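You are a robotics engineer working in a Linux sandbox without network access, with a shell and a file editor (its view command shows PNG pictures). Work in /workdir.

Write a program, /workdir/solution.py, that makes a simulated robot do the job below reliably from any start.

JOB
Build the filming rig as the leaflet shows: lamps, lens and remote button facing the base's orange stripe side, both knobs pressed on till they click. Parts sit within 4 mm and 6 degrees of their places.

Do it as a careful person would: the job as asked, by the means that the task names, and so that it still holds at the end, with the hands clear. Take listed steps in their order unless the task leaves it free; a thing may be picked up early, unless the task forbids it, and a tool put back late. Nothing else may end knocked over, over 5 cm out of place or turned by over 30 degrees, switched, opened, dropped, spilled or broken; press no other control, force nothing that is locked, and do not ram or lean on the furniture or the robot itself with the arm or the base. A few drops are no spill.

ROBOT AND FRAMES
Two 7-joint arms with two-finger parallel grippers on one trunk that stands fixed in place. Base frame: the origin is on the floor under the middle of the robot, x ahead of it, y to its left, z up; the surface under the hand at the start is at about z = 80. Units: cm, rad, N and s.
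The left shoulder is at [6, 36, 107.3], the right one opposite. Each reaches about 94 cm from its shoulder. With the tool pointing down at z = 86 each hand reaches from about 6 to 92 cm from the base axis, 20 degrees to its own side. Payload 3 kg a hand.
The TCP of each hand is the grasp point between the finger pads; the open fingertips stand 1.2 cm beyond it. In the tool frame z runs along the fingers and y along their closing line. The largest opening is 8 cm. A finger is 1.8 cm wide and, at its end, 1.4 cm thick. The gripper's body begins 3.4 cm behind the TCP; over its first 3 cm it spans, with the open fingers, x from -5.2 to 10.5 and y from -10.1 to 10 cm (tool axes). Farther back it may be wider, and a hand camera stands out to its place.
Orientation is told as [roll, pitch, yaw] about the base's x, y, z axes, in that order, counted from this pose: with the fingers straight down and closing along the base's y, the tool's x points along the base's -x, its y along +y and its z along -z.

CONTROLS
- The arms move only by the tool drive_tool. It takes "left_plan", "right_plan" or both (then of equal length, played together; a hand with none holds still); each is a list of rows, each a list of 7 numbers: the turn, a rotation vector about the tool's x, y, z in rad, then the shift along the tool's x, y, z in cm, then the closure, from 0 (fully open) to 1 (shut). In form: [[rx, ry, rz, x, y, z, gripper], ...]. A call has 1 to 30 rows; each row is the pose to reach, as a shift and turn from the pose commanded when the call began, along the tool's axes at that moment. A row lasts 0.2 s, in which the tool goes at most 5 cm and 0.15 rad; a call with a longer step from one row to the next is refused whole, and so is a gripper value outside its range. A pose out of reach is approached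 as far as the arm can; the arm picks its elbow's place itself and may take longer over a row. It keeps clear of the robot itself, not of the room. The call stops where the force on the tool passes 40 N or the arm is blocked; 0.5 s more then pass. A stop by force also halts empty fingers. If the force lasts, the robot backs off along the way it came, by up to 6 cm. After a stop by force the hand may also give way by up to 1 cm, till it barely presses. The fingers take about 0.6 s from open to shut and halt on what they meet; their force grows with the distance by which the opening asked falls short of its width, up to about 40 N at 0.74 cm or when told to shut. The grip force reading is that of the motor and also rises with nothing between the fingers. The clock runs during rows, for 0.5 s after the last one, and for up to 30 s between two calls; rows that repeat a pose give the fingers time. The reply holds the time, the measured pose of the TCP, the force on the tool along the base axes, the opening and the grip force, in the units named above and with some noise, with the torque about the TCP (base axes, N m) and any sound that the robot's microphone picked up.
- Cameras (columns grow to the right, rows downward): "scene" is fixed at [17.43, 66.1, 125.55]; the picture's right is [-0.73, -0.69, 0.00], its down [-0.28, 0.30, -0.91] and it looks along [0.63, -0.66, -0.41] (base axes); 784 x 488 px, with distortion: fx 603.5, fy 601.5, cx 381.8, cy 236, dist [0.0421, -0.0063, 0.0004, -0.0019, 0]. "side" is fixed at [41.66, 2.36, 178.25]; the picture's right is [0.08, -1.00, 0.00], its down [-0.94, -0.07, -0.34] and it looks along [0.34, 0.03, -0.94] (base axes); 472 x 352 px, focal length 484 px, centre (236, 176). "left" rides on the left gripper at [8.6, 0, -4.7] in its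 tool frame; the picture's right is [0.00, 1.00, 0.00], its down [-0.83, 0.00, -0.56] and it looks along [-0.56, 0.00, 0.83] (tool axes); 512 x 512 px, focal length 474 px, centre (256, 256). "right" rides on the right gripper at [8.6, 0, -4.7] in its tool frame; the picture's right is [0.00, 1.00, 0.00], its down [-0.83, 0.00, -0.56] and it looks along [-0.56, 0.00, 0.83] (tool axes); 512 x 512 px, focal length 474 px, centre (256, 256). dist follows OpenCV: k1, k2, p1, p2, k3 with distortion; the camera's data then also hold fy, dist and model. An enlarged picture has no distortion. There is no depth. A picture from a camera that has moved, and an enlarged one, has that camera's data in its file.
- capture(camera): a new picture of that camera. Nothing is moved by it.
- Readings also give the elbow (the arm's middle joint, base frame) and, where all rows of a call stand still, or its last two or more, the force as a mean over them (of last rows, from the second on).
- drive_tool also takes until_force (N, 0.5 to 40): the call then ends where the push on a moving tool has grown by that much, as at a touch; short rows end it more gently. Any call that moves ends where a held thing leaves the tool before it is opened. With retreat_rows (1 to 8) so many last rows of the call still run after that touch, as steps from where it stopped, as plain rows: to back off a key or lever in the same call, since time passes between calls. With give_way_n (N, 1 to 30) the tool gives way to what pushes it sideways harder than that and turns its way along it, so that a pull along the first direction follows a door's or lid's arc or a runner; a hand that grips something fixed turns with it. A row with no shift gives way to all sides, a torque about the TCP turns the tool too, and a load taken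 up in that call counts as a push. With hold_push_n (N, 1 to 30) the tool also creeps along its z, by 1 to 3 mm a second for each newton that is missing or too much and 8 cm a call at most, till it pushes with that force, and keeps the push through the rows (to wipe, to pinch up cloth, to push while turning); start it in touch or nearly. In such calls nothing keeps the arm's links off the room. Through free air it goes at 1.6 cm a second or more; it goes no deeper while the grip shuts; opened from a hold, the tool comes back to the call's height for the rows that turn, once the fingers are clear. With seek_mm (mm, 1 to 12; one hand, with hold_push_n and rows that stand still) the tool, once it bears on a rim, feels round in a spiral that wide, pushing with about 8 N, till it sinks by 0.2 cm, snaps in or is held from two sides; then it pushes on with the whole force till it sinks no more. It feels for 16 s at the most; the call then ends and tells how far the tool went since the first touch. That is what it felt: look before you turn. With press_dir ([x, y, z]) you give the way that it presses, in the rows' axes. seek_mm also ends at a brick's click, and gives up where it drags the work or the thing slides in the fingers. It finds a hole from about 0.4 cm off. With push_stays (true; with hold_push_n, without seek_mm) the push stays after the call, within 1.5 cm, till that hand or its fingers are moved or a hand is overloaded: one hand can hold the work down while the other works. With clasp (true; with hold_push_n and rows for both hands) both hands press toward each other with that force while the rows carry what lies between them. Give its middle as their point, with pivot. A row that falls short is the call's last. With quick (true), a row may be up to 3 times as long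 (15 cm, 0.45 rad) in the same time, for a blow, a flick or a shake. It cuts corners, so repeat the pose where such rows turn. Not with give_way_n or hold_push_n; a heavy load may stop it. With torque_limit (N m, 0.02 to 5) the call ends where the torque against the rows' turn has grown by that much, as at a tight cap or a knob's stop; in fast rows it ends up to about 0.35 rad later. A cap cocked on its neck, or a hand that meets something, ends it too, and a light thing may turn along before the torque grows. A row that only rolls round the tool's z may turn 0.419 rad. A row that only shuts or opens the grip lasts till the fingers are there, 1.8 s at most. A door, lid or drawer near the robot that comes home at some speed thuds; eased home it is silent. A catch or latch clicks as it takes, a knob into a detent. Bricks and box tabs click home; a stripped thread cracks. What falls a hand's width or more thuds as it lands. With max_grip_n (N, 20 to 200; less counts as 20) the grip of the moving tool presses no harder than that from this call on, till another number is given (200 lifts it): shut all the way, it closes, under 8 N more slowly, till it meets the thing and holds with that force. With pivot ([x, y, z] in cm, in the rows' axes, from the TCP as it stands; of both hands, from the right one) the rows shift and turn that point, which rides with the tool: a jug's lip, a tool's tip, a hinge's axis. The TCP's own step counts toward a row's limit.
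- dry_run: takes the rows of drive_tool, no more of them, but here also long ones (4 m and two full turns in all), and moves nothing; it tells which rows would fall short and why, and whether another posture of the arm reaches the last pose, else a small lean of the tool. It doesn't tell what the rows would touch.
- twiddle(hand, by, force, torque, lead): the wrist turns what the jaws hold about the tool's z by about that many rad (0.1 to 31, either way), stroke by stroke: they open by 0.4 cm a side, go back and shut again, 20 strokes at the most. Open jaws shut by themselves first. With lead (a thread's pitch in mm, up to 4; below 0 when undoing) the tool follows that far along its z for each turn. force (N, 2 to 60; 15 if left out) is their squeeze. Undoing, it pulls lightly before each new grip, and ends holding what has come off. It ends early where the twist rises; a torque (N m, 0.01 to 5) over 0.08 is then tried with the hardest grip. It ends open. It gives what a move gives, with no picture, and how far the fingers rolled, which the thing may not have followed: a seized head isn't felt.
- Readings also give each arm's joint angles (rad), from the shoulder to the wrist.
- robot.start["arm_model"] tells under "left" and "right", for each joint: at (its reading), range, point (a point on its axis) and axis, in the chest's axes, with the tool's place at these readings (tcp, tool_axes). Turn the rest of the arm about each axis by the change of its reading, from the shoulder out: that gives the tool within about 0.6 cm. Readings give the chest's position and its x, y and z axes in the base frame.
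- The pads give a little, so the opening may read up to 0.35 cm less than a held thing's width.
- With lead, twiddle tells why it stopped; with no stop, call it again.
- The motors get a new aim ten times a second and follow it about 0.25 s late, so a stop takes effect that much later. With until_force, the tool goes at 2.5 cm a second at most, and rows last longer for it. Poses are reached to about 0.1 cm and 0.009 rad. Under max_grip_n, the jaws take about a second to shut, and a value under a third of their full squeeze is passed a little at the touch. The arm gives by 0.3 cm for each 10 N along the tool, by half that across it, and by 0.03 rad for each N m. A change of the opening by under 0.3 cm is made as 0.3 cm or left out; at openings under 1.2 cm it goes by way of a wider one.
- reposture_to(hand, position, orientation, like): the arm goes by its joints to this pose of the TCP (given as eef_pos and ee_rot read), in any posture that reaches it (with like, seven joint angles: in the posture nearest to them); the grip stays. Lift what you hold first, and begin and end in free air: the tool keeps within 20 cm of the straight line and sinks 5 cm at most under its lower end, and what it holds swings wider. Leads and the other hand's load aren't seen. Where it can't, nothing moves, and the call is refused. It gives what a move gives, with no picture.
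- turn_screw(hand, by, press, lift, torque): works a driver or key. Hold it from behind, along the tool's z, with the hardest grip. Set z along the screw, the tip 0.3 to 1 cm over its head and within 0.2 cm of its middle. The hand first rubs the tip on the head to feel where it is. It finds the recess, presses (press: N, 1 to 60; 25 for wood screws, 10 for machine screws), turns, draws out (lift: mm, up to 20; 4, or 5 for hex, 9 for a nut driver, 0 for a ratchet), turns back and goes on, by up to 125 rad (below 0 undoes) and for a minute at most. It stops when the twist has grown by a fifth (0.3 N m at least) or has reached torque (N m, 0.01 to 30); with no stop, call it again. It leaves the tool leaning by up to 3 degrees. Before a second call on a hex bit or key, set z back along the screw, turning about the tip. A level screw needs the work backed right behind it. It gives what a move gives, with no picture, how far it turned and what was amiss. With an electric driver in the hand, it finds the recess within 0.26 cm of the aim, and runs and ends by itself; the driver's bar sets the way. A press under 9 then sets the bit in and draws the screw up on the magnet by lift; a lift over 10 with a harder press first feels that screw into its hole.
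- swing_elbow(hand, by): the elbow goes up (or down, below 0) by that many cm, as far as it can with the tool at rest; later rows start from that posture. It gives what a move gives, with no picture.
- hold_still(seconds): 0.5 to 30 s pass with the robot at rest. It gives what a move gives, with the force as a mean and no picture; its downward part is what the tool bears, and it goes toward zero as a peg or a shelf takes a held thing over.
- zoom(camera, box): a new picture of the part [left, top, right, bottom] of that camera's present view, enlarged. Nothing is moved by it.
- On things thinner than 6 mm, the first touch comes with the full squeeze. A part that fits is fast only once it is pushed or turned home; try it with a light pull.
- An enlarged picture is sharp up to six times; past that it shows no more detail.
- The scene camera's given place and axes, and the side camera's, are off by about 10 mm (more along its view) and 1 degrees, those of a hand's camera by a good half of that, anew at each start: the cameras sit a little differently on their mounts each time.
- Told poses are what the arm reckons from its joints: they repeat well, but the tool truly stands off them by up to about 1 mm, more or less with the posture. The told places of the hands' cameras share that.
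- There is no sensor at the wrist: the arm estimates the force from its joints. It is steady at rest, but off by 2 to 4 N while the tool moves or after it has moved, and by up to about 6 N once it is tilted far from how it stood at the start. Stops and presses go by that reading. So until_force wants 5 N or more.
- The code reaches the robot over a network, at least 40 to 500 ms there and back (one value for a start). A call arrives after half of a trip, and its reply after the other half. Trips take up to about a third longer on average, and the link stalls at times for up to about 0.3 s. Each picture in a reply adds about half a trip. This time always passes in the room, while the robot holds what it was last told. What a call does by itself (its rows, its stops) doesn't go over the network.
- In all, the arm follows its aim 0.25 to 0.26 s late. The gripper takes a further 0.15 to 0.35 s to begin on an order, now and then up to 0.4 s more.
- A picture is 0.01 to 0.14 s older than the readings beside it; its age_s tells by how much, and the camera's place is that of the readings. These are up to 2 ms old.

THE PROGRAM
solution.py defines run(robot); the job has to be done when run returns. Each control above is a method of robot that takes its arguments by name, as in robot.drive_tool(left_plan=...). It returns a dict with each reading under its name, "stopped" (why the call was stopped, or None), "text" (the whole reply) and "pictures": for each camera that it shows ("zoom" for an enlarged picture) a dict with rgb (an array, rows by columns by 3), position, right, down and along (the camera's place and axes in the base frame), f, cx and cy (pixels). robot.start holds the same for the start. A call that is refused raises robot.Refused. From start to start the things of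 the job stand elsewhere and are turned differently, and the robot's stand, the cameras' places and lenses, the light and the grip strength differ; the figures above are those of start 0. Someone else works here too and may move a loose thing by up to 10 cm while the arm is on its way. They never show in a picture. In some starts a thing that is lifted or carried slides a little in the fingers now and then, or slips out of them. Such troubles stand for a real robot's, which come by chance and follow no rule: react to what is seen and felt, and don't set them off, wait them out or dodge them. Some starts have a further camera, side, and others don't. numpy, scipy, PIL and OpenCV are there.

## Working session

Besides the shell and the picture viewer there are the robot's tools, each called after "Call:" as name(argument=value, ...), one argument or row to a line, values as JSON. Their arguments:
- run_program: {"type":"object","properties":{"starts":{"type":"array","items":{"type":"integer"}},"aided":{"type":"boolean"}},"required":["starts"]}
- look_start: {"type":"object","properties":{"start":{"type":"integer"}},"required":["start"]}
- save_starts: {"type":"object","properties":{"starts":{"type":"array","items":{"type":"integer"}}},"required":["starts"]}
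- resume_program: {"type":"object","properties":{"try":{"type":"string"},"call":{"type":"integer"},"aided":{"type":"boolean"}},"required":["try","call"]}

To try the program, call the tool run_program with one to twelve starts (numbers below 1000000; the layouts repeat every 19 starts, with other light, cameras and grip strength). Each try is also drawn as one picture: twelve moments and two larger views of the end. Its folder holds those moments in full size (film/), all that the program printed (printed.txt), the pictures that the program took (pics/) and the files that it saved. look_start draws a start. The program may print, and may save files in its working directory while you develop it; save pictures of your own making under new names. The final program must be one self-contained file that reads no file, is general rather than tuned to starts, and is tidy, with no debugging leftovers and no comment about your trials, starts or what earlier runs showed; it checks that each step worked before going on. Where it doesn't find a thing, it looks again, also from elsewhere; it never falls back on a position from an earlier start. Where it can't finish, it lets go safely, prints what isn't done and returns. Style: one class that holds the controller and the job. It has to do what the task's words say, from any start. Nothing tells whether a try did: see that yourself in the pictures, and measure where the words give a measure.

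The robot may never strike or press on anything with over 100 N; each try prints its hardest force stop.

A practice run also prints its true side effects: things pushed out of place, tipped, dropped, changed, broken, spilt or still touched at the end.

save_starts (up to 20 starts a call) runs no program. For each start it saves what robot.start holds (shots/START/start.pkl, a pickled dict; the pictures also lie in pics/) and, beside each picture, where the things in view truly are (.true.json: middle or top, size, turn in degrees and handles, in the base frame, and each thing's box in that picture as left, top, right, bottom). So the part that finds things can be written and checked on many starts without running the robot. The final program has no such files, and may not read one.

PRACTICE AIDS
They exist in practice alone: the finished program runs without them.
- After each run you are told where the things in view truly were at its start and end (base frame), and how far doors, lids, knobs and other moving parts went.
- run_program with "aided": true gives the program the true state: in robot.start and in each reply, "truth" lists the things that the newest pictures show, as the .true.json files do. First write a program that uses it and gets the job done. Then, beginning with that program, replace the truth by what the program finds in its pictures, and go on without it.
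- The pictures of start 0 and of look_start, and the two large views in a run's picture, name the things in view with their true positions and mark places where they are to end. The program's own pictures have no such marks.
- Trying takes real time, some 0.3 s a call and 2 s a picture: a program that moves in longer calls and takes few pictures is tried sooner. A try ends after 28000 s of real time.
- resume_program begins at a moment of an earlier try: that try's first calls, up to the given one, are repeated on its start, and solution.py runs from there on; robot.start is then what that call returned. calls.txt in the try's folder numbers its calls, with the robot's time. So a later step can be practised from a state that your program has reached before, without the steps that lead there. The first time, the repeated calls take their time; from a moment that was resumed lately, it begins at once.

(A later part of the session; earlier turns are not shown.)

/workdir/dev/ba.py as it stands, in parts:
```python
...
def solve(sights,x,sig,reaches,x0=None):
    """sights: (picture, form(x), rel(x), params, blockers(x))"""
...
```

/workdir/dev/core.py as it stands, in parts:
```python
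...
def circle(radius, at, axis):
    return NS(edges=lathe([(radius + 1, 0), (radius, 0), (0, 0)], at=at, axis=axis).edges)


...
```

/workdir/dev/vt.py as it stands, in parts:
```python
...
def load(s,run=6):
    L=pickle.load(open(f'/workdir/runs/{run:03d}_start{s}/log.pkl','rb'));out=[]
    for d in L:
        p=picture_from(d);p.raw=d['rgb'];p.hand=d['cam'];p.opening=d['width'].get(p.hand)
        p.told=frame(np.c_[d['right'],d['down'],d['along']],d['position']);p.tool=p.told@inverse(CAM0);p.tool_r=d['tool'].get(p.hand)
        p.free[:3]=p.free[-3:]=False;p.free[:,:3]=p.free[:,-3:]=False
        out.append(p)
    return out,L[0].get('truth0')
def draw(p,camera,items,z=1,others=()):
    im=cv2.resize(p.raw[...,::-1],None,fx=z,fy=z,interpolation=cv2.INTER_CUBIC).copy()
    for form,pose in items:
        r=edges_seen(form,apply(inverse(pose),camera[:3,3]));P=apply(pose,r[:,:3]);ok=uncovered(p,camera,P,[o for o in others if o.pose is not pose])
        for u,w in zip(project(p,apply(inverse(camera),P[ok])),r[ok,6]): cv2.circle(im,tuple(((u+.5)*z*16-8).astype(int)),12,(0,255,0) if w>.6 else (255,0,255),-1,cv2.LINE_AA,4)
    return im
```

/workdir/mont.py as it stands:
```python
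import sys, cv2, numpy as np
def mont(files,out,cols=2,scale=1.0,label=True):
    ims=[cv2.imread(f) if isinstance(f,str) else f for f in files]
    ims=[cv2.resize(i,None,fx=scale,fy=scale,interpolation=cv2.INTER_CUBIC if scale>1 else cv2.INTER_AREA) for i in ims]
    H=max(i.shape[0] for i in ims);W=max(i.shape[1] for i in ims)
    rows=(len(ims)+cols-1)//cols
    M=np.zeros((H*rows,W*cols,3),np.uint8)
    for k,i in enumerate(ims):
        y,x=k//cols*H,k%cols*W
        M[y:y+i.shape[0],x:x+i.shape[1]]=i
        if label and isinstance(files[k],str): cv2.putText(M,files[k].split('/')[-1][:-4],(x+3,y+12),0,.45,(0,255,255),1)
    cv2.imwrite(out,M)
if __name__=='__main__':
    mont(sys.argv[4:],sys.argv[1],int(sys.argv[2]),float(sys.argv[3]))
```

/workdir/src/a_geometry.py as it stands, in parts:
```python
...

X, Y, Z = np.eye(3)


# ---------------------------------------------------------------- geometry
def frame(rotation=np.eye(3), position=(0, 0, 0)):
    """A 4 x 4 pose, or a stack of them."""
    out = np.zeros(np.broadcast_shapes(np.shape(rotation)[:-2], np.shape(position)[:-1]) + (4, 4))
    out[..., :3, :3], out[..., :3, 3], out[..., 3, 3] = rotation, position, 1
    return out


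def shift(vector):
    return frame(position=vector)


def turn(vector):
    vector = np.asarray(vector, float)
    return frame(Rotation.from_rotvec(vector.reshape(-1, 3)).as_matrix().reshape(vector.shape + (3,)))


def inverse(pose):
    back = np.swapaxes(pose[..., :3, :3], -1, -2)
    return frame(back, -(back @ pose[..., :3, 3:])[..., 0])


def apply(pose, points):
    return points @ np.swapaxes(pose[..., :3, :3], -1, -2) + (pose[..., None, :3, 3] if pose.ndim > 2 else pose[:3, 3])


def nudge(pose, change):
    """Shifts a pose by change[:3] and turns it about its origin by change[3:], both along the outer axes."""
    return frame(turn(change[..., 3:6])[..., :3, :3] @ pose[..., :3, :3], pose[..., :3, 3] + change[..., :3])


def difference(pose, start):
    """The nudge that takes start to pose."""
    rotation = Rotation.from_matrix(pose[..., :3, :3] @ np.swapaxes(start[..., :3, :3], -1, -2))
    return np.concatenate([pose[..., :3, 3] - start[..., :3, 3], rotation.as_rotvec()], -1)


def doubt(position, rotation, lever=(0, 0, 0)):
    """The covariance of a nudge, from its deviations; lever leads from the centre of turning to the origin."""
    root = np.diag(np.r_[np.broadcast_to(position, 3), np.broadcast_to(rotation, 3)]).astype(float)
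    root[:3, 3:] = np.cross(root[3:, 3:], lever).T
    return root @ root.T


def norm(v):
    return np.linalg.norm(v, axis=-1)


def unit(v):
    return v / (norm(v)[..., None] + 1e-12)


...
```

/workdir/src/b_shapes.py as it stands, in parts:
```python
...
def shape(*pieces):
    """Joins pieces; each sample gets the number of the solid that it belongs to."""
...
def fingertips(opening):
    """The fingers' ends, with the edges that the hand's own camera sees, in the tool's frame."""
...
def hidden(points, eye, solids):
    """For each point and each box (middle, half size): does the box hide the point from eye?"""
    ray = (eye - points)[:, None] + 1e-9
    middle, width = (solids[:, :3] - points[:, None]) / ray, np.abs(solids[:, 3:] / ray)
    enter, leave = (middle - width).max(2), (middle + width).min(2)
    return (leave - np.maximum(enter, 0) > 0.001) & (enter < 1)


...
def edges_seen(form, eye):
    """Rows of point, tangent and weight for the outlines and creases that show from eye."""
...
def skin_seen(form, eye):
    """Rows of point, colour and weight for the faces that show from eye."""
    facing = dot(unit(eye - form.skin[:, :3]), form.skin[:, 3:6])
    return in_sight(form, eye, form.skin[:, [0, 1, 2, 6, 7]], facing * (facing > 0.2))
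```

```bash
cd /workdir; cat > src/c_vision.py <<'E'
# ---------------------------------------------------------------- vision

RANDOM = np.random.default_rng(0)
OUTLOOKS = unit(RANDOM.standard_normal((300, 3)))
RESTS = turn(np.pi / 2 * np.array([0 * X, X, -X, Y, -Y, 2 * X]))
DRIFT = doubt(0.04, 0.002)


def picture_from(data):
    """Prepares a picture: its gradient less the soft shading, the distance to edges by direction, and its colours."""
    soft = cv2.GaussianBlur(data['rgb'].astype(np.float32), (0, 0), 0.8)
    slope = np.array([cv2.Sobel(np.sqrt(soft + 20), cv2.CV_32F, *order, scale=2.75) for order in ((1, 0), (0, 1))])
    shading = np.array([cv2.GaussianBlur(g, (0, 0), 4) for g in slope])
    gx, gy = slope * np.clip(1 - (slope * shading).sum(0) / ((slope ** 2).sum(0) + 1e-6), 0, 1)
    size = np.hypot(gx, gy)
    grain = float(np.median(size.max(2)))
    dx, dy = (np.take_along_axis(g, size.argmax(2)[..., None], 2)[..., 0] for g in (gx, gy))
    ridges = cv2.Canny(*(np.int16(100 * g) for g in (dx, dy)), 200 * grain + 70, 300 * grain + 100, L2gradient=True)
    heading = np.arctan2(dx, -dy) * 8 / np.pi
    distance = [cv2.distanceTransform(np.uint8((ridges == 0) | (np.abs((heading - k + 4) % 8 - 4) > 1.1)),
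                                      cv2.DIST_L2, 3) for k in range(8)]
    red, green, blue = np.log(soft + 8).transpose(2, 0, 1)
    hue = np.array([red - green, blue - green, np.log(soft.max(2) / 100 + 0.08)])
    leeway = np.float32([0.05, 0.07, 0.2])[:, None, None]
    colours = [1 / (1 + (((hue - np.clip(hue, bounds[::2], bounds[1::2])) / leeway) ** 2).sum(0))
               for bounds in np.float32(COLOUR_RANGES)[..., None, None]]
    return Record(gx=gx, gy=gy, grain=grain, bold=np.uint8(size.max(2) > 9), distance=np.array(distance),
                  colours=np.array(colours), free=np.pad(np.ones(np.subtract(ridges.shape, 8), bool), 4),
                  lens=np.array([[data['f'], 0, data['cx'] - 0.5], [0, data['f'], data['cy'] - 0.5], Z]), f=data['f'])


def project(picture, points):
    """Pixels and depths of points in the robot's frame."""
    rays = apply(inverse(picture.camera), points) @ picture.lens.T
    depth = np.maximum(rays[:, 2], 0.1)
    return rays[:, :2] / depth[:, None], depth


def cell(picture, column, row):
    """The index of a pixel in the flattened picture; what lies outside lands on the border, which isn't free."""
    height, width = picture.free.shape
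    return np.int32(np.clip(row + 0.5, 0, height - 1)) * width + np.int32(np.clip(column + 0.5, 0, width - 1))


def shown(picture, points, others=()):
    """Which points does the picture show, given the other things that may stand in between?"""
    clear = picture.free.take(cell(picture, *project(picture, points)[0].T))
    eye, target = picture.camera[:3, 3], points.mean(0) if len(points) else 0 * X
    for other in others:
        local = inverse(other.pose)
        aside = norm(np.cross(apply(other.pose, other.form.middle) - eye, unit(target - eye)))
        if clear.any() and aside < norm(other.form.half) + norm(points - target).max():
            clear[clear] = ~hidden(apply(local, points[clear]), apply(local, eye), other.form.solids).any(1)
    return clear


def steps_across(picture, points, tangents, reach):
    """Looks across edge samples, within reach, for the strongest steps in brightness or colour.

    Gives how each sample's offset grows as it is moved, the pixels to a cm, and the steps' offsets and strengths.
    """
    pixels, depth = project(picture, points)
    along = unit(project(picture, points + 0.01 * tangents)[0] - pixels)
    normal, scale = along[:, ::-1] * [1, -1], picture.f / depth
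    span = int(np.clip(reach * np.median(scale), 3, 40)) + 1
    grid = pixels[:, None] + np.arange(-span, span + 1)[:, None] * normal[:, None]
    grids = [np.float32(grid + k * along[:, None]) for k in (-1.5, 0, 1.5)]
    gx, gy = (sum(cv2.remap(g, at, None, cv2.INTER_LINEAR) for at in grids) / 3 for g in (picture.gx, picture.gy))
    nx, ny = normal.T[:, :, None, None]
    step, aslant = norm(gx * nx + gy * ny), norm(gx * ny - gy * nx)
    before, middle, after = step[:, :-2], step[:, 1:-1], step[:, 2:]
    peak = np.maximum(middle - 2 * aslant[:, 1:-1] - picture.grain, 0) * (middle > before) * (middle >= after)
    offset = np.arange(1 - span, span) + 0.5 * (before - after) / np.minimum(before - 2 * middle + after, -1e-6)
    best = np.argsort(-peak, 1)[:, :5]
    peak, offset = np.take_along_axis(peak, best, 1), np.take_along_axis(offset, best, 1)
    push = np.c_[normal, dot(normal, picture.lens[:2, 2] - pixels) / picture.f] @ picture.camera[:3, :3].T
    return push, scale, np.where(peak > 0, offset, 0) / scale[:, None], peak / (peak + 2)


def fit(picture, form, pose, belief, others=(), reaches=(0.15, 0.08, 0.05)):
    """Draws a pose onto the picture's edges, held by the belief's pose and covariance. None if too little shows.

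    A seventh unknown lets the form swell a little, so that its apparent size isn't trusted beyond its known size.
    """
    stiffness = np.diag(np.r_[np.zeros(6), (norm(form.half) / 0.02) ** 2])
    stiffness[:6, :6] = np.linalg.inv(belief.cov)
    for reach in reaches:
        rows = edges_seen(form, apply(inverse(pose), picture.camera[:3, 3]))
        whole, rows = rows[:, 6].sum(), rows[shown(picture, apply(pose, rows[:, :3]), others)]
        if len(rows) < 10:
            return None
        arm, tangents, outward = np.array([rows[:, :3], rows[:, 3:6], rows[:, :3] - form.middle]) @ pose[:3, :3].T
        push, scale, offsets, strengths = steps_across(picture, arm + pose[:3, 3], tangents, 1.5 * reach)
        slopes = np.c_[push, np.cross(arm, push), dot(outward, push)]
        strain, change = np.r_[difference(pose, belief.pose), 0], np.zeros(7)
        for tightness in (1, 0.85, 0.7, 0.6, 0.5):
            width = np.maximum(reach * tightness, 1.4 / scale)[:, None]
            votes = strengths / (1 + (2 * (offsets - (slopes @ change)[:, None]) / width) ** 2) ** 2
            best = np.arange(len(rows)), votes.argmax(1)
            weights = votes[best] * rows[:, 6] / (0.03 ** 2 + (0.7 / scale) ** 2)
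            information = slopes.T @ (slopes * weights[:, None]) + stiffness
            change = np.linalg.solve(information, slopes.T @ (weights * offsets[best]) - stiffness @ strain)
        pose = nudge(pose, change)
    misses = (offsets - (slopes @ change)[:, None]) / np.maximum(0.06, 1.3 / scale)[:, None]
    edge = np.average((np.minimum(2 * strengths, 1) / (1 + misses ** 4)).max(1), weights=rows[:, 6])
    quality, strain = edge * colour_match(picture, form, pose, others), difference(pose, belief.pose)
    return Record(form=form, pose=pose, cov=np.linalg.inv(information)[:6, :6], share=rows[:, 6].sum() / whole,
                  quality=quality,
                  evidence=rows[:, 6].sum() * (quality - 0.3) - 0.3 * strain @ stiffness[:6, :6] @ strain)


def colour_match(picture, form, pose, others):
    """How well the faces in view have their colours, from 0.1 to 1; small marks weigh more than their area."""
    skin = skin_seen(form, apply(inverse(pose), picture.camera[:3, 3]))
    skin = skin[shown(picture, apply(pose, skin[:, :3]), others)]
    colours, cells = np.int32(skin[:, 3]), cell(picture, *project(picture, apply(pose, skin[:, :3]))[0].T)
    weights = skin[:, 4] / (np.bincount(colours, skin[:, 4])[colours] + 3) ** 0.3
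    matched = picture.colours.take(colours * picture.free.size + cells) @ weights
    return 0.1 + 0.9 * (matched + 0.2) / (weights.sum() + 0.4)


def aspects(form):
    """For each outlook: 40 edge points, the same a little along their edges, and 20 skin points; and their colours."""
    def thinned(rows, count):
        total = np.cumsum(rows[:, -1]) / rows[:, -1].sum()
        return rows[np.searchsorted(total, (np.arange(count) + 0.5) / count)]

    if form.aspects is None:
        eyes = form.middle + 30 * OUTLOOKS
        edges = np.array([thinned(edges_seen(form, eye), 40) for eye in eyes])
        skin = np.array([thinned(skin_seen(form, eye), 20) for eye in eyes])
        points = np.concatenate([edges[..., :3], edges[..., :3] + 0.05 * edges[..., 3:6], skin[..., :3]], 1)
        form.aspects = np.float32(np.insert(points, 3, 1, 2).transpose(0, 2, 1).copy()), np.int32(skin[..., 3])
    return form.aspects


def likeness(picture, form, poses, slack):
    """A quick score, from 0 to 1, of how well each pose matches the picture to within slack (cm)."""
    if len(poses) > 1000:
        return np.concatenate([likeness(picture, form, half, slack) for half in np.array_split(poses, 2)])
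    points, colours = aspects(form)
    relative = inverse(picture.camera) @ poses
    outlook = (np.float32(inverse(relative)[:, :3, 3] - form.middle) @ np.float32(OUTLOOKS.T)).argmax(1)
    column, row, depth = (np.float32(picture.lens @ relative[:, :3]) @ points[outlook]).transpose(1, 0, 2)
    depth = np.maximum(depth, 1)
    column, row = column / depth, row / depth
    cells = cell(picture, column, row)
    free = picture.free.take(cells)
    heading = np.int32(np.arctan2(row[:, 40:80] - row[:, :40], column[:, 40:80] - column[:, :40]) * 8 / np.pi + 8.5) & 7
    miss = picture.distance.take(heading * picture.free.size + cells[:, :40]) / (1 + slack * picture.f / depth[:, :40])
    colour = picture.colours.take(colours[outlook] * picture.free.size + cells[:, 80:])
    return (np.where(free[:, :40], 1 / (1 + miss * miss), 0.35).mean(1)
            * (0.2 + 0.8 * np.where(free[:, 80:], colour, 0.5).mean(1)))


def distinct(form, poses, scores, count, gap):
    """The best poses, none within gap of a better one."""
    marks, scores, chosen = apply(poses, form.middle + np.diag(form.half)), np.array(scores), []
    while len(chosen) < count and scores.max() > 0:
        chosen.append(scores.argmax())
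        scores[norm(marks - marks[chosen[-1]]).max(1) < gap] = 0
    return poses[chosen]


def home_in(pictures, form, poses, step, count):
    """Climbs from the likeliest poses by random nudges of covariance step. Returns the distinct tops, best first."""
    poses = distinct(form, poses, sum(likeness(p, form, poses, 0.25) for p in pictures), count, 0.4)
    for size, slack in ((1, 0.2), (0.7, 0.14), (0.45, 0.1), (0.25, 0.05)):
        changes = size * RANDOM.standard_normal((len(poses), 70, 6)) @ np.linalg.cholesky(step).T
        changes[:, 0] = 0
        trials = nudge(poses[:, None], changes)
        scores = sum(likeness(p, form, trials.reshape(-1, 4, 4), slack) for p in pictures).reshape(len(poses), -1)
        poses = trials[np.arange(len(poses)), scores.argmax(1)]
    return distinct(form, poses, scores.max(1), count, 0.15)


def observe(picture, form, belief, others=()):
    """The best fit of a form near where it is believed to be, or None if too little of that place shows."""
    first = fit(picture, form, belief.pose, belief, others, (0.3, 0.15, 0.08, 0.05))
    if first is None:
        return None
    poses = nudge(belief.pose, 1.3 * RANDOM.standard_normal((1500, 6)) @ np.linalg.cholesky(belief.cov).T)
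    fits = [fit(picture, form, pose, belief, others) for pose in home_in([picture], form, poses, belief.cov / 6, 8)[:3]]
    return max(filter(None, [first, *fits]), key=lambda found: found.evidence)


def inside(thing, points, margin=0.0):
    local = apply(inverse(thing.pose), points)[..., None, :] - thing.form.solids[:, :3]
    return (np.abs(local) < thing.form.solids[:, 3:] + margin).all(-1).any(-1)


def resting(form, picture, pixels, floor, rests):
    """Poses of the form on the floor (z), randomly turned, with its middle on these pixels; upright most often."""
    count = len(pixels)
    rays = np.c_[pixels, np.ones(count)] @ (picture.camera[:3, :3] @ np.linalg.inv(picture.lens)).T
    rest = rests[RANDOM.integers(len(rests), size=count) * (RANDOM.random(count) < 0.7)]
    drop = floor + np.abs(rest[:, 2, :3]) @ form.half - picture.camera[2, 3]
    middles = picture.camera[:3, 3] + rays * (drop / np.minimum(rays[:, 2], -0.2))[:, None]
    return shift(middles) @ turn(np.outer(RANDOM.uniform(0, 2 * np.pi, count), Z)) @ rest @ shift(-form.middle)


def leads(picture, form, floor, others, rests, allowed):
    """The few spots where a picture is most like the form, among those with its colour and near a bold edge."""
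    colour = np.bincount(np.int32(form.skin[:, 6])).argmax()
    reach = int(2.5 * np.median(form.half) * picture.f / (picture.camera[2, 3] - floor)) + 10
    likely = cv2.dilate(np.uint8(cv2.blur(picture.colours[colour], (5, 5)) > 0.5), np.ones((7, 7)))
    pixels = np.argwhere(likely * cv2.dilate(picture.bold, np.ones((reach, reach))) * picture.free)[:, ::-1]
    pixels = pixels[RANDOM.integers(max(len(pixels), 1), size=min(16000, 8 * len(pixels)))]
    poses = resting(form, picture, pixels, floor, rests)
    middles = poses[:, :3] @ np.r_[form.middle, 1]
    poses, middles = poses[allowed(middles)], middles[allowed(middles)]
    scores, spots = likeness(picture, form, poses, 0.3), []
    for _ in range(25):
        if len(spots) < 4 and scores.max(initial=0) > 0.35:
            middle, score = middles[scores.argmax()], scores.max()
            scores[norm(middles - middle) < 2] = 0
            if shown(picture, middle[None], [other for other in others if other.form.half.max() < 8]).all():
                spots.append(Record(middle=middle, score=score, picture=picture))
    return spots


def confirm(pictures, form, pose, others):
    """Refines a guess through all pictures, and sums up how well those that ought to show it bear it out."""
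    place = Record(form=form, pose=pose, cov=doubt(0.2, 0.06, -form.middle), evidence=0, quality=0)
    shares = 0.2
    for picture in pictures:
        found = fit(picture, form, place.pose, place, others, (0.2, 0.1, 0.05))
        if found and found.share > 0.2:
            place.evidence += found.evidence
            place.quality += (found.quality - place.quality) * found.share / (shares + found.share)
            shares += found.share
            if found.quality > 0.4:
                place.pose, place.cov = found.pose, found.cov + DRIFT
    return place


def search(pictures, form, floor, others, rests=RESTS, allowed=lambda middles: middles[:, 0] > 0):
    """Places where the pictures may show the form, best first, leaving aside the other things."""
    spots = sorted((spot for p in pictures for spot in leads(p, form, floor, others, rests, allowed)),
                   key=lambda spot: -spot.score)
    step = doubt(0.25, (0.07, 0.07, 0.35 / norm(form.half[:2])), -form.middle)
    tried, places = [], []
    for spot in spots:
        if len(tried) < 6 and spot.score > 0.7 * spots[0].score and all(norm(spot.middle - t) > 1.2 for t in tried):
            pixel, depth = project(spot.picture, spot.middle[None])
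            pixels = pixel + RANDOM.standard_normal((4000, 2)) * 0.6 * spot.picture.f / depth
            views = [p for p in pictures if shown(p, spot.middle[None], [o for o in others]).all() or p is spot.picture]
            poses = home_in(views, form, resting(form, spot.picture, pixels, floor, rests), step, 16)[:2]
            best = max((confirm(pictures, form, pose, others) for pose in poses), key=lambda place: place.evidence)
            best = max([best] + [confirm(pictures, form, pose, others) for pose in flips(form, best.pose)], key=lambda place: place.evidence)
            tried += [apply(best.pose, form.middle)]
            places.append(best)
    return sorted(places, key=lambda place: -place.evidence)


def flips(form, pose):
    """A pose's half turns about the form's main solid, which may look much alike."""
    return pose @ shift(form.solids[0, :3]) @ turn(np.pi * np.eye(3)) @ shift(-form.solids[0, :3])


E
python3 - <<'E'
s=open('/workdir/dev/vt.py').read()
a=s.index('def draw')
s=s[:a]+'''def draw(p,items,z=1,others=()):
    im=cv2.resize(p.raw[...,::-1],None,fx=z,fy=z,interpolation=cv2.INTER_CUBIC).copy()
    for form,pose in items:
        r=edges_seen(form,apply(inverse(pose),p.camera[:3,3]));P=apply(pose,r[:,:3]);ok=shown(p,P,[o for o in others if o.pose is not pose])
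        for u,w in zip(project(p,P[ok])[0],r[ok,6]): cv2.circle(im,tuple(((u+.5)*z*16-8).astype(int)),10,(0,255,0) if w>.6 else (255,0,255),-1,cv2.LINE_AA,4)
    return im
NAMES={'rig base':'base','lamp head':'lamp','battery pack':'battery','camera cradle':'cradle','pocket camera':'camera','stick microphone':'microphone','microphone windshield':'windshield','shutter remote':'remote','lamp knob':'knob'}
'''
open('/workdir/dev/vt.py','w').write(s)
E
cat > dev/t6.py <<'E'
from vt import *
HE=pickle.load(open('he6.pkl','rb'))
ORDER=[('base',1),('narrow rack',1),('wide rack',1),('battery',2),('knob',2),('windshield',1),('blue filter',1),('orange filter',1),('lamp',2),('cradle',1),('camera',1),('long post',2),('short post',1),('remote',1),('microphone',1)]
for s in map(int,sys.argv[1:]):
    P,tr=load(s);T=[(NAMES.get(t['name'],t['name']),np.array(t['centre'])) for t in tr];T0=time.time()
    B=T[0][1]-[0,0,2];T+=[('narrow rack',B+[-1,20.5,1]),('wide rack',B+[-2,-21.5,1]),('knob',B+[-4,36,.75])]
    for p in P:
        p.camera=p.tool@HE[s,p.hand]
        for so in fingertips(p.opening).solids:
            c=so[:3]+(so[3:]+[.1,.3,.3])*np.array(list(itertools.product((-1,1),repeat=3)));c=np.r_[c,c+[0,np.sign(so[1])*1.3,-2]]
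            m=np.uint8(p.free);cv2.fillConvexPoly(m,cv2.convexHull(np.int32(project(p,apply(p.tool,c))[0])),0);p.free=m>0
    use=[P[i] for i in(0,1,4,5,6,9)];known=[];lim=np.inf
    for k,n in ORDER:
        t0=time.time();form=SHAPES[k]
        pl=search(use,form,80.5,known,RESTS[:1] if len(known)<3 else RESTS,lambda m:(m[:,0]<lim)&(m[:,0]>30));out=[];bad=False
        for c in pl:
            mid=apply(c.pose,form.middle)
            if any(inside(o,mid,.3) for o in known) or any(norm(mid-m)<1.5 for m,_ in out): continue
            if len(out)<n: known.append(c)
            e=min([mid-t[1] for t in T if t[0]==k],key=norm)
            up=c.pose[2,2] if k not in('long post','short post','narrow rack','wide rack') else abs(c.pose[2,2])
            if len(out)<n and(norm(e)>.45 or up<.995 or k=='remote' and c.pose[0,0]<0 or c.quality<.45): bad=True
            if len(out)==n and c.evidence>.5*known[-1].evidence: bad=True
            out.append((mid,f"{c.quality:.2f}/{c.evidence:.0f} e{e.round(2)} r{np.degrees(difference(c.pose,np.eye(4))[3:]).round()}" if len(out)<n else f"next {c.quality:.2f}/{c.evidence:.0f} {mid.round()}"))
            if len(out)>n: break
        if bad or len(out)<n: print(s,k,' | '.join(o[1] for o in out),f'{time.time()-t0:.1f}s')
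        lim=known[0].pose[0,3]+14
    print(s,'time',round(time.time()-T0))
    mont([draw(p,[(t.form,t.pose) for t in known],1,known) for p in use],f'../v/det{s}.png',3,1)
E
cd dev; export OMP_NUM_THREADS=1; python3 t6.py 0 37 44 74 > /tmp/o1 & python3 t6.py 26 88 99 116 > /tmp/o2; wait; cat /tmp/o1 /tmp/o2
```

```text
0 battery 0.79/198 e[ 0.01 -0.05 -0.01] r[ -3. -90.  -2.] | 0.81/171 e[ 0.03 -0.03 -0.02] r[-0. -0. -1.] 3.6s
0 knob 0.82/56 e[ 0.17  0.04 -0.12] r[  0.  -1. -75.] | 0.72/46 e[ 0.05  0.   -0.07] r[-12. -16.  64.] 1.1s
0 long post 0.63/83 e[ -4.63 -59.14  -5.55] r[ 70. -71. -68.] | 0.72/77 e[ 0.13 -0.02 -0.06] r[-0. -0.  1.] | next 0.68/61 [80. 25. 87.] 4.2s
0 short post 0.54/27 e[ 0.36 -0.56 -0.34] r[-5. -2. -2.] 1.9s
0 remote 0.56/31 e[11.78 41.3   0.21] r[-54. 167. -15.] | next 0.53/28 [64. 35. 81.] 5.0s
0 microphone 0.53/31 e[ 0.58 -0.43 -0.56] r[  -1.    0. -170.] | next 0.41/21 [67. 27. 84.] 4.8s
0 time 52
37 knob 0.82/55 e[ 0.08 -0.04 -0.01] r[   2.   -1. -166.] | 0.68/41 e[ 0.07  0.   -0.1 ] r[ 66. -74. -77.] 0.7s
37 camera 0.62/88 e[-9.42 23.02 -1.89] r[-76. -75. -64.] | next 0.58/75 [55. -0. 81.] 4.6s
37 long post 0.69/96 e[ 0.06  0.   -0.03] r[  -0.    0. -179.] | 0.71/71 e[ 0.07 -0.02 -0.03] r[ 0. -0.  2.] | next 0.62/71 [ 71. -39.  80.] 3.9s
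37 microphone 0.49/30 e[ 0.42 -0.44  0.01] r[ -9.   3. 114.] | next 0.28/0 [56. 22. 85.] 4.6s
37 time 46
44 lamp 0.50/267 e[-0.06  0.12 -0.13] r[ 0. -0.  1.] | 0.43/175 e[-0.04 -0.07  0.16] r[ 0. -0. -0.] | next 0.26/-18 [53. 14. 84.] 5.9s
44 long post 0.67/95 e[0.   0.05 0.02] r[  2.  -0. -91.] | 0.61/65 e[-0.11  0.15  0.04] r[  -1.    2. -177.] | next 0.41/37 [59. 24. 80.] 3.2s
44 remote 0.71/56 e[-0.06 -0.1   0.19] r[1. 0. 2.] | next 0.53/40 [66. 14. 84.] 3.6s
44 microphone 0.42/21 e[ 0.39 -0.46  0.21] r[  0. -11. -96.] | next 0.24/-6 [56.  5. 84.] 3.6s
44 time 42
74 camera 0.55/47 e[-9.81  3.13 -1.17] r[128.   3. 123.] | next 0.43/46 [65. 10. 81.] 4.2s
74 long post 0.68/83 e[ 0.03 -0.01 -0.7 ] r[125. 129.   0.] | 0.62/73 e[ 2.81 17.98 -5.43] r[-127.   -1.  127.] | next 0.62/71 [ 82. -44.  80.] 2.9s
74 short post 0.66/31 e[ 0.18 -0.62  0.05] r[  2. 177. -11.] 1.0s
74 microphone 0.58/29 e[ 0.45 -0.64 -0.18] r[ -6.   2. 118.] | next 0.23/-6 [69. 27. 84.] 3.5s
74 time 39
26 battery 0.69/85 e[-0.07  0.04 -0.01] r[ -1.  -0. 180.] | 0.71/36 e[0.15 0.11 0.21] r[ 1. -6. 35.] 1.0s
26 camera 0.66/103 e[-0.17  0.05  0.05] r[ 0. -0.  1.] | next 0.48/55 [61. 20. 81.] 4.9s
26 long post 0.70/129 e[-0.01  0.   -0.03] r[ 0. -0. 91.] | 0.62/89 e[ 1.34 18.08 -5.34] r[  1. -90.  -1.] | next 0.66/69 [69. 10. 86.] 4.7s
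26 remote 0.51/43 e[ 5.39 51.13 -2.67] r[ 62. -75.  76.] | next 0.39/15 [71.  8. 83.] 5.9s
26 microphone 0.55/39 e[ 0.25 -0.34  0.06] r[-5. -3. 12.] | next 0.34/13 [ 56. -34.  85.] 3.7s
26 time 57
88 long post 0.68/126 e[ 0.07  0.09 -0.06] r[  0.  -0. 180.] | 0.67/92 e[ 0.09  0.07 -0.03] r[ 0. -0.  1.] | next 0.54/62 [66. 29. 81.] 4.6s
88 remote 0.57/44 e[-4.5   1.43 -2.77] r[-69. -75. -72.] | next 0.53/24 [ 75. -46.  81.] 4.4s
88 time 48
99 battery 0.80/150 e[ 0.05 -0.04 -0.02] r[ 32. -86.  32.] | 0.70/122 e[ 0.   -0.02 -0.01] r[  -0.   -0. -109.] 2.7s
99 camera 0.55/67 e[-9.78 17.95 -1.32] r[133.   1. 120.] | next 0.56/55 [62. -0. 81.] 3.3s
99 long post 0.65/87 e[ -5.1  -59.17  -5.35] r[-69.  67. -72.] | 0.73/79 e[ 0.09 -0.04 -0.07] r[  -0.   -0. -179.] | next 0.65/78 [ 77. -34.  81.] 2.8s
99 remote 0.50/51 e[-4.34 26.4  -3.09] r[-57. -65. -72.] | next 0.51/18 [78. 44. 84.] 3.4s
99 microphone 0.45/28 e[ 0.55 -0.54 -0.32] r[   3.   -6. -159.] | next 0.30/5 [61. 26. 84.] 3.4s
99 time 38
116 knob 0.80/54 e[0.02 0.08 0.  ] r[1. 1. 5.] | 0.74/46 e[-7.67  3.59 -0.21] r[-18. -14.  83.] 0.7s
116 orange filter 0.43/19 e[ 0.59  0.54 -0.68] r[   2.    9. -179.] | next 0.30/5 [35. 38. 82.] 1.1s
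116 long post 0.69/83 e[ 0.04  0.02 -0.05] r[0. 0. 2.] | 0.62/76 e[ -4.73 -59.13  -5.68] r[-69.  69. -70.] | next 0.68/61 [79. 25. 86.] 2.8s
116 short post 0.50/28 e[ 0.12 -0.25  0.06] r[ 123. -126.   10.] | next 0.36/10 [ 76. -61.  81.] 2.3s
116 remote 0.58/34 e[14.91 40.29 -0.49] r[-11.   2.  91.] | next 0.58/29 [80. 25. 84.] 3.0s
116 microphone 0.44/19 e[ 0.41 -0.38 -0.2 ] r[-5. -3. 22.] | next 0.36/15 [66. 27. 84.] 3.4s
116 time 39
```

```bash
cd /workdir; python3 - <<'E'
s=open('src/c_vision.py').read()
a=s.index("def leads(")
s=s[:a]+'''def silhouette(picture, pose, solids):
    """Which pixels do these boxes cover?"""
    mask = np.zeros(picture.free.shape, np.uint8)
    for solid in solids:
        pixels, depth = project(picture, apply(pose, solid[:3] + solid[3:] * CORNERS))
        if depth.min() > 1:
            cv2.fillConvexPoly(mask, cv2.convexHull(np.int32(pixels + 0.5)), 1)
    return mask > 0


def unexplained(picture, floor, others):
    """The picture with its colours faded where it shows plain ground, or a part that is already known."""
    shrink = 1.6 * (picture.camera[2, 3] - floor) / picture.f
    small = cv2.resize(np.uint8(picture.soft), None, fx=shrink, fy=shrink, interpolation=cv2.INTER_AREA)
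    ground = cv2.resize(cv2.medianBlur(small, 15), picture.free.shape[::-1])
    change = np.log(picture.soft + 8) - np.log(ground + np.float32(8))
    light = change.mean(2)
    figure = np.clip(norm(change - light[..., None]) / 0.07 + np.maximum(light / 0.15, -light / 0.5) - 0.4, 0, 1)
    for other in others:
        if other.form.half.max() < 8:
            figure[silhouette(picture, other.pose, other.form.solids)] = 0
    colours = picture.colours.copy()
    colours[[GOLD, PALE, SILVER, DARK]] *= 0.2 + 0.8 * figure
    return Record(**{**vars(picture), 'colours': colours})


def leads(picture, form, floor, rests, allowed):
    """The few spots where a picture is most like the form, among those with its colour and near a bold edge."""
    colour = np.bincount(np.int32(form.skin[:, 6])).argmax()
    reach = int(2.5 * np.median(form.half) * picture.f / (picture.camera[2, 3] - floor)) + 10
    likely = cv2.dilate(np.uint8(cv2.blur(picture.colours[colour], (5, 5)) > 0.5), np.ones((9, 9)))
    pixels = np.argwhere(likely * cv2.dilate(picture.bold, np.ones((reach, reach))) * picture.free)[:, ::-1]
    pixels = pixels[RANDOM.integers(max(len(pixels), 1), size=min(16000, 8 * len(pixels)))]
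    poses = resting(form, picture, pixels, floor, rests)
    middles = poses[:, :3] @ np.r_[form.middle, 1]
    poses, middles = poses[allowed(middles)], middles[allowed(middles)]
    scores, spots = likeness(picture, form, poses, 0.3), []
    while len(spots) < 4 and scores.max(initial=0) > 0.3:
        spots.append(Record(middle=middles[scores.argmax()], score=scores.max(), picture=picture))
        scores[norm(middles - spots[-1].middle) < 2.5] = 0
    return spots


def confirm(pictures, form, pose, others):
    """Refines a guess through all pictures, and sums up how well those that ought to show it bear it out."""
    place = Record(form=form, pose=pose, cov=doubt(0.25, 0.06, -form.middle), evidence=0, quality=0)
    shares = 0.2
    for picture in pictures:
        found = fit(picture, form, place.pose, place, others, (0.25, 0.12, 0.06))
        if found and found.share > 0.2:
            place.evidence += found.evidence
            place.quality += (found.quality - place.quality) * found.share / (shares + found.share)
            shares += found.share
            if found.quality > 0.35:
                place.pose, place.cov = found.pose, found.cov + DRIFT
    return place


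def best_way_round(pictures, form, poses, others):
    """The best of these poses, or of its half turns about the form's main solid, which may look much alike."""
    def best_of(guesses):
        return max((confirm(pictures, form, pose, others) for pose in guesses), key=lambda place: place.evidence)

    flips = shift(form.solids[0, :3]) @ turn(np.pi * np.array([0 * X, X, Y, Z])) @ shift(-form.solids[0, :3])
    return best_of(best_of(poses).pose @ flips)


def search(pictures, form, floor, others, rests=RESTS, allowed=lambda middles: middles[:, 0] > 0):
    """Places where the pictures may show the form, best first, leaving aside the other things."""
    pictures = [unexplained(picture, floor, others) for picture in pictures]
    spots = sorted((spot for p in pictures for spot in leads(p, form, floor, rests, allowed)), key=lambda s: -s.score)
    step = doubt(0.25, (0.07, 0.07, 0.35 / norm(form.half[:2])), -form.middle)
    tried, places = [], []
    for spot in spots:
        if len(tried) < 6 and spot.score > 0.65 * spots[0].score and all(norm(spot.middle - t) > 1.2 for t in tried):
            pixel, depth = project(spot.picture, spot.middle[None])
            pixels = pixel + RANDOM.standard_normal((4000, 2)) * 0.6 * spot.picture.f / depth
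            views = [p for p in pictures if p.free.take(cell(p, *project(p, spot.middle[None])[0].T))]
            poses = resting(form, spot.picture, pixels, floor, rests)
            poses = home_in(views or [spot.picture], form, poses, step, 16)
            places.append(best_way_round(pictures, form, poses[:2], others))
            tried.append(apply(places[-1].pose, form.middle))
    return sorted(places, key=lambda place: -place.evidence)


'''
s=s.replace("return Record(gx=gx, gy=gy, grain=grain, bold","return Record(soft=soft, gx=gx, gy=gy, grain=grain, bold")
open('src/c_vision.py','w').write(s)
s=open('src/a_geometry.py').read()
s=s.replace("X, Y, Z = np.eye(3)\n","X, Y, Z = np.eye(3)\nCORNERS = np.array(list(itertools.product((-1, 1), repeat=3)))\n")
open('src/a_geometry.py','w').write(s)
s=open('dev/t6.py').read()
s=s.replace("norm(e)>.45 or up<.995","norm(e)>.7 or up<.985 and k not in('battery','knob')").replace("c.quality<.45","c.quality<.4")
open('dev/t6.py','w').write(s)
E
cd dev; export OMP_NUM_THREADS=1; python3 t6.py 0 37 44 74 > /tmp/o1 & python3 t6.py 26 88 99 116 > /tmp/o2; wait; cat /tmp/o1 /tmp/o2
```

```text
0 camera 0.38/19 e[-3.92 52.99  0.26] r[-74.  65. -76.] | next 0.35/14 [65. 30. 83.] 5.5s
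0 long post 0.65/78 e[  0.91 -59.15  -5.51] r[-0. 88. -1.] | 0.62/52 e[ 0.18  0.   -0.05] r[123. 131.   0.] | next 0.44/29 [67. 27. 86.] 3.9s
0 short post 0.40/13 e[ 0.33 -0.51 -0.24] r[  2. 177. -10.] 2.0s
0 microphone 0.53/25 e[ 0.25 -0.05 -0.  ] r[ -0.  -1. -63.] | next 0.39/19 [66. 27. 83.] 4.1s
0 time 60
37 long post 0.63/71 e[ -0.83 -59.12  -5.96] r[-70.  70. -69.] | 0.55/63 e[ 0.06 -0.   -0.04] r[0. 0. 1.] | next 0.54/55 [58. 39. 80.] 3.3s
37 time 54
44 wide rack 0.23/-17 e[ 3.76 45.37 -0.13] r[-3. -3.  0.] 4.3s
44 blue filter 0.40/28 e[ 0.09 -0.12  0.19] r[-0. -0.  0.] 1.1s
44 orange filter 0.40/28 e[-0.07 -0.12  0.19] r[-0.  4. -1.] 1.3s
44 long post 0.56/66 e[0.02 0.06 0.02] r[-125.  127.   -0.] | 0.57/57 e[-0.12  0.15  0.05] r[-130.  123.    3.] | next 0.46/34 [ 63. -54.  81.] 4.2s
44 remote 0.53/29 e[10.53 38.06 -2.88] r[-126.    3. -126.] | next 0.46/25 [ 70. -32.  80.] 4.1s
44 microphone 0.33/11 e[-18.67 -41.75  -2.96] r[-69.  72.  71.] | next 0.27/0 [76.  4. 84.] 4.4s
44 time 51
74 long post 0.63/73 e[ -1.17 -59.05  -6.17] r[-73.  67. -73.] | 0.61/71 e[ 1.03 17.98 -5.4 ] r[ 1. 90.  1.] | next 0.53/52 [ 69. -44.  80.] 6.1s
74 time 62
26 long post 0.56/85 e[-0.01  0.   -0.03] r[ 0. -0.  1.] | 0.56/73 e[ 3.4  18.07 -5.44] r[-129.   -2.  125.] | next 0.52/59 [66. 29. 81.] 5.3s
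26 remote 0.65/50 e[-0.17  0.02  0.22] r[0. 0. 1.] | next 0.47/30 [76. -0. 80.] 4.8s
26 time 70
88 long post 0.57/90 e[ 0.07  0.1  -0.07] r[   0. -180.   -0.] | 0.53/52 e[-1.24 18.14 -5.64] r[ 70. -68. -71.] | next 0.52/50 [ 68. -49.  80.] 4.1s
88 time 52
99 long post 0.64/76 e[  1.11 -59.14  -5.56] r[ 127.   -3. -125.] | 0.62/59 e[ 0.09 -0.05 -0.07] r[   1. -180.    0.] | next 0.44/34 [ 57. -34.  86.] 3.6s
99 remote 0.54/26 e[11.47  4.94 -2.92] r[-11. -82.   8.] | next 0.47/21 [75. 25. 84.] 4.2s
99 time 49
116 narrow rack 0.67/125 e[-0.01  0.06 -0.08] r[-0.  0. -0.] | next 0.46/67 [ 77. -17.  82.] 3.3s
116 knob 0.81/54 e[0.02 0.08 0.  ] r[1. 0. 5.] | 0.73/45 e[-7.67  3.59 -0.21] r[  21.  -15. -127.] 1.2s
116 long post 0.59/62 e[ 0.04  0.02 -0.03] r[-180.   -2.    0.] | 0.51/58 e[ -0.61 -59.11  -5.81] r[67. 67. 70.] | next 0.62/52 [79. 25. 86.] 7.2s
116 microphone 0.44/22 e[ 0.38 -0.3  -0.21] r[ -5.   2. 119.] | next 0.35/12 [66. 27. 84.] 5.1s
116 time 69
```

```bash
cd /workdir; python3 - <<'E'
s=open('src/c_vision.py').read()
s=s.replace("""    soft = cv2.GaussianBlur(data['rgb'].astype(np.float32), (0, 0), 0.8)
""","""    soft = cv2.GaussianBlur(data['rgb'].astype(np.float32), (0, 0), 0.8)
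    unlined = cv2.morphologyEx(soft, cv2.MORPH_CLOSE, np.ones((5, 5)))
    soft = np.where(cv2.blur(cv2.dilate(unlined.mean(2), np.ones((5, 5))) - soft.mean(2), (3, 3))[..., None] < 30, unlined, soft) if UNLINE else soft
""")
s=s.replace("RANDOM = np","UNLINE = False\nRANDOM = np")
open('/tmp/c_try.py','w').write(s)
s=open('src/c_vision.py').read()
s=s.replace("""    ground = cv2.resize(cv2.medianBlur(small, 15), picture.free.shape[::-1])
    change = np.log(picture.soft + 8) - np.log(ground + np.float32(8))
    light = change.mean(2)
    figure = np.clip(norm(change - light[..., None]) / 0.07 + np.maximum(light / 0.15, -light / 0.5) - 0.4, 0, 1)
""","""    tone, ground, figure = np.log(picture.soft + 8), np.log(cv2.medianBlur(small, 15) + np.float32(8)), 1
    for offset in ((0, 0), (0, 5), (0, -5), (5, 0), (-5, 0)):
        change = tone - cv2.resize(np.roll(ground, offset, (0, 1)), picture.free.shape[::-1])
        light = change.mean(2)
        contrast = norm(change - light[..., None]) / 0.07 + np.maximum(light / 0.15, -light / 0.5)
        figure = np.clip(contrast - 0.4, 0, figure)
""")
s=s.replace("RANDOM.standard_normal((4000, 2)) * 0.6 * spot.picture.f / depth","RANDOM.standard_normal((4000, 2)) * max(0.6, form.half.max() / 8) * spot.picture.f / depth")
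s=s.replace("    return sorted(places, key=lambda place: -place.evidence)","    return sorted(places, key=lambda place: -place.evidence * (1 if abs(place.pose[2, 2]) > 0.9 else 0.6))")
open('src/c_vision.py','w').write(s)
E
cd dev; cat > t7.py <<'E'
from vt import *
HE=pickle.load(open('he6.pkl','rb'))
ims=[]
for s,i in((0,4),(0,9),(44,9),(44,5),(74,4),(99,9)):
    P,tr=load(s);p=P[i];p.camera=p.tool@HE[s,p.hand];q=unexplained(p,80.5,[])
    ims.append(np.uint8(255*np.dstack([q.colours[SLATE],q.colours[SILVER],q.colours[GOLD]])))
mont(ims,'../v/a.png',3,.8)
E
python3 t7.py
```

```text
(no output)
```

View /workdir/v/a.png

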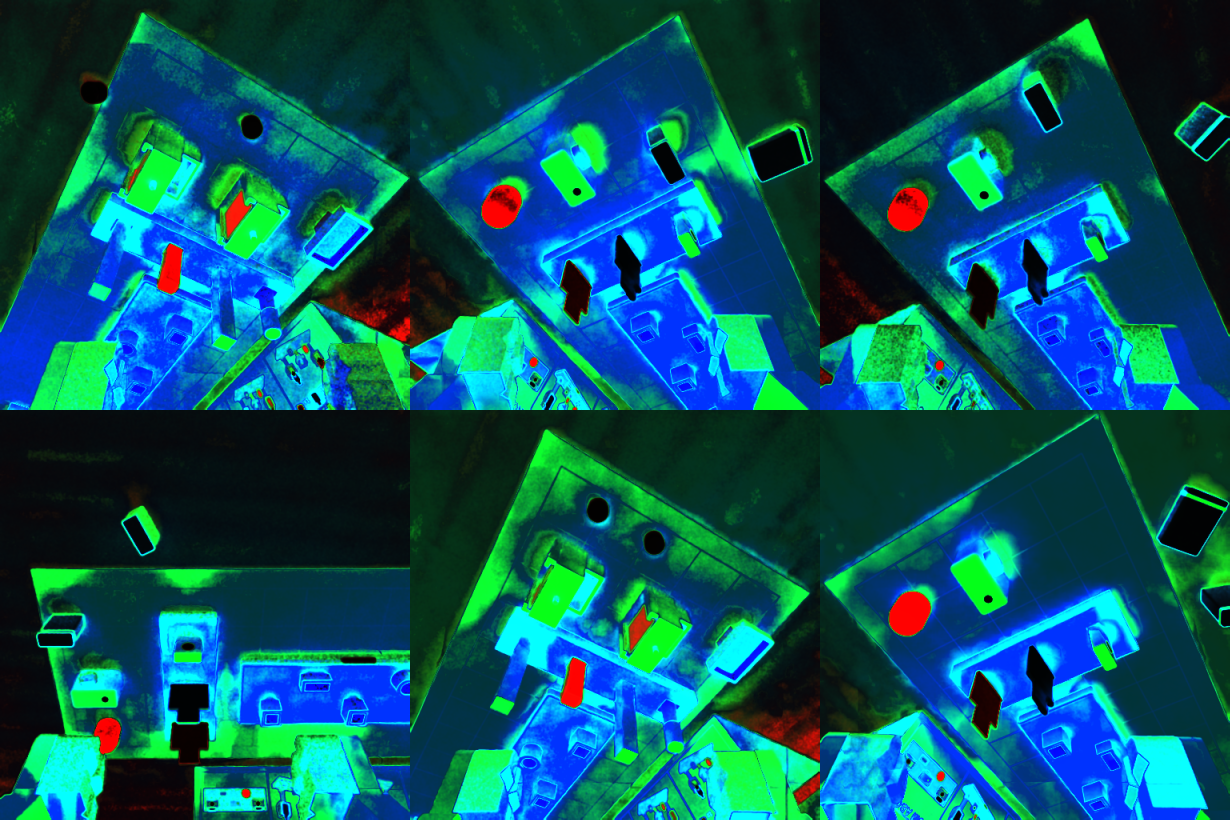

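```bash
cd /workdir; python3 - <<'E'
s=open('src/c_vision.py').read()
a=s.index("def unexplained(");b=s.index("def leads(")
s=s[:a]+'''def unexplained(picture, others):
    """The picture with its colours faded where it shows a part that is already known."""
    known = np.zeros_like(picture.free)
    for other in others:
        if other.form.half.max() < 8:
            known |= silhouette(picture, other.pose, other.form.solids)
    return Record(**{**vars(picture), 'colours': picture.colours * np.float32(1 - 0.7 * known)})


'''+s[b:]
s=s.replace("unexplained(picture, floor, others) for","unexplained(picture, others) for").replace("soft=soft, ","")
open('src/c_vision.py','w').write(s)
s=open('dev/t6.py').read()
s=s.replace("RESTS[:1] if len(known)<3 else RESTS","RESTS if k in('battery','knob','windshield') else RESTS[:1]")
open('dev/t6.py','w').write(s)
E
cd dev; export OMP_NUM_THREADS=1; python3 t6.py 0 37 44 74 > /tmp/o1 & python3 t6.py 26 88 99 116 > /tmp/o2; wait; cat /tmp/o1 /tmp/o2
```

```text
0 long post 0.71/76 e[ 0.13 -0.02 -0.06] r[ -1. 180.  -0.] | 0.66/59 e[ 0.24 -0.1   0.08] r[-2. -2. -4.] | next 0.46/35 [75. 27. 86.] 7.6s
0 microphone 0.61/31 e[ 0.51 -0.35 -0.47] r[  -0.    1. -150.] | next 0.37/17 [66. 27. 85.] 5.7s
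0 time 91
37 long post 0.67/91 e[ 0.05 -0.   -0.04] r[  -0.    0. -179.] | 0.70/69 e[ 0.05 -0.01 -0.03] r[-128.  126.    1.] | next 0.48/39 [ 52. -38.  86.] 4.2s
37 remote 0.43/20 e[ -4.35 -10.65  -0.63] r[-125.  126.    3.] | next 0.32/9 [ 72. -39.  83.] 4.3s
37 time 52
44 microphone 0.34/11 e[ 0.69 -0.81 -0.34] r[   5.   -8. -158.] | next 0.27/1 [ 57. -39.  84.] 5.1s
44 time 54
74 long post 0.68/82 e[ 0.03 -0.01 -0.62] r[-0. -0.  1.] | 0.70/41 e[ 0.56 -0.94 -0.67] r[179.   0.   2.] | next 0.47/39 [64. 27. 86.] 4.2s
74 short post 0.64/27 e[ 0.33 -1.02 -0.7 ] r[  3. 178.  -7.] | next 0.00/0 [34. 28. 84.] 1.1s
74 time 47
26 time 98
88 long post 0.66/121 e[ 0.07  0.1  -0.07] r[   0. -180.   -0.] | 0.67/92 e[ 0.09  0.07 -0.03] r[-0. -0. 91.] | next 0.55/57 [52. 29. 86.] 4.4s
88 time 54
99 long post 0.73/78 e[ 0.09 -0.04 -0.07] r[-0.  0.  1.] | 0.68/66 e[ 0.16 -0.13 -0.07] r[179.  -0.   1.] | next 0.55/53 [ 57. -34.  86.] 4.0s
99 time 50
116 knob 0.80/54 e[0.02 0.08 0.  ] r[1. 1. 5.] | 0.74/46 e[-7.67  3.59 -0.21] r[-12. -17.  46.] 0.9s
116 orange filter 0.31/8 e[ 0.91  0.86 -0.57] r[   9.   17. -177.] | next 0.27/1 [35. 38. 82.] 1.0s
116 camera 0.40/21 e[-9.48 58.53 -0.38] r[-123. -121.   -7.] | next 0.40/17 [84. 23. 83.] 3.5s
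116 long post 0.69/83 e[ 0.04  0.02 -0.03] r[-125. -129.   -0.] | 0.69/63 e[ 0.15 -0.08  0.07] r[-4.  1. 92.] | next 0.62/60 [67. 27. 87.] 3.6s
116 time 46
```

```bash
cd /workdir; python3 - <<'E'
s=open('src/c_vision.py').read()
s=s.replace("""    shading = np.array([cv2.GaussianBlur(g, (0, 0), 4) for g in slope])
    gx, gy = slope * np.clip(1 - (slope * shading).sum(0) / ((slope ** 2).sum(0) + 1e-6), 0, 1)
""","""    steepness = np.hypot(*slope) + 1e-6
    near, wide = (sum(g * cv2.GaussianBlur(g, (0, 0), blur) for g in slope) / steepness for blur in (1.7, 4))
    gx, gy = slope * np.clip(np.minimum(steepness - wide, 2.5 * np.abs(near)) / steepness, 0, 1)
""")
open('/tmp/c1.py','w').write(s)
E
cd dev; cat > t3.py <<'E'
from vt import *
P,tr=load(0);L=pickle.load(open(f'/workdir/runs/006_start99/log.pkl','rb'))
ims=[]
for s,i in((99,5),(0,4),(37,6)):
  d=pickle.load(open(f'/workdir/runs/006_start{s}/log.pkl','rb'))[i]
  for mode in(0,1):
    soft = cv2.GaussianBlur(d['rgb'].astype(np.float32), (0, 0), 0.8)
    if mode==1:
        closed=cv2.morphologyEx(soft,cv2.MORPH_CLOSE,np.ones((5,5)));soft=np.minimum(closed,soft*1.13)
    slope = np.array([cv2.Sobel(np.sqrt(soft + 20), cv2.CV_32F, *order, scale=2.75) for order in ((1, 0), (0, 1))])
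    steepness = np.hypot(*slope) + 1e-6
    near, wide = (sum(g * cv2.GaussianBlur(g, (0, 0), blur) for g in slope) / steepness for blur in (2, 4))
    g=np.clip(steepness-wide,0,steepness).max(2)
    ims.append(cv2.cvtColor(np.uint8(np.clip(g*30,0,255)),cv2.COLOR_GRAY2BGR))
mont([ims[i] for i in(0,2,4,1,3,5)],'../v/a.png',3,.9)
E
python3 t3.py
```

```text
(no output)
```

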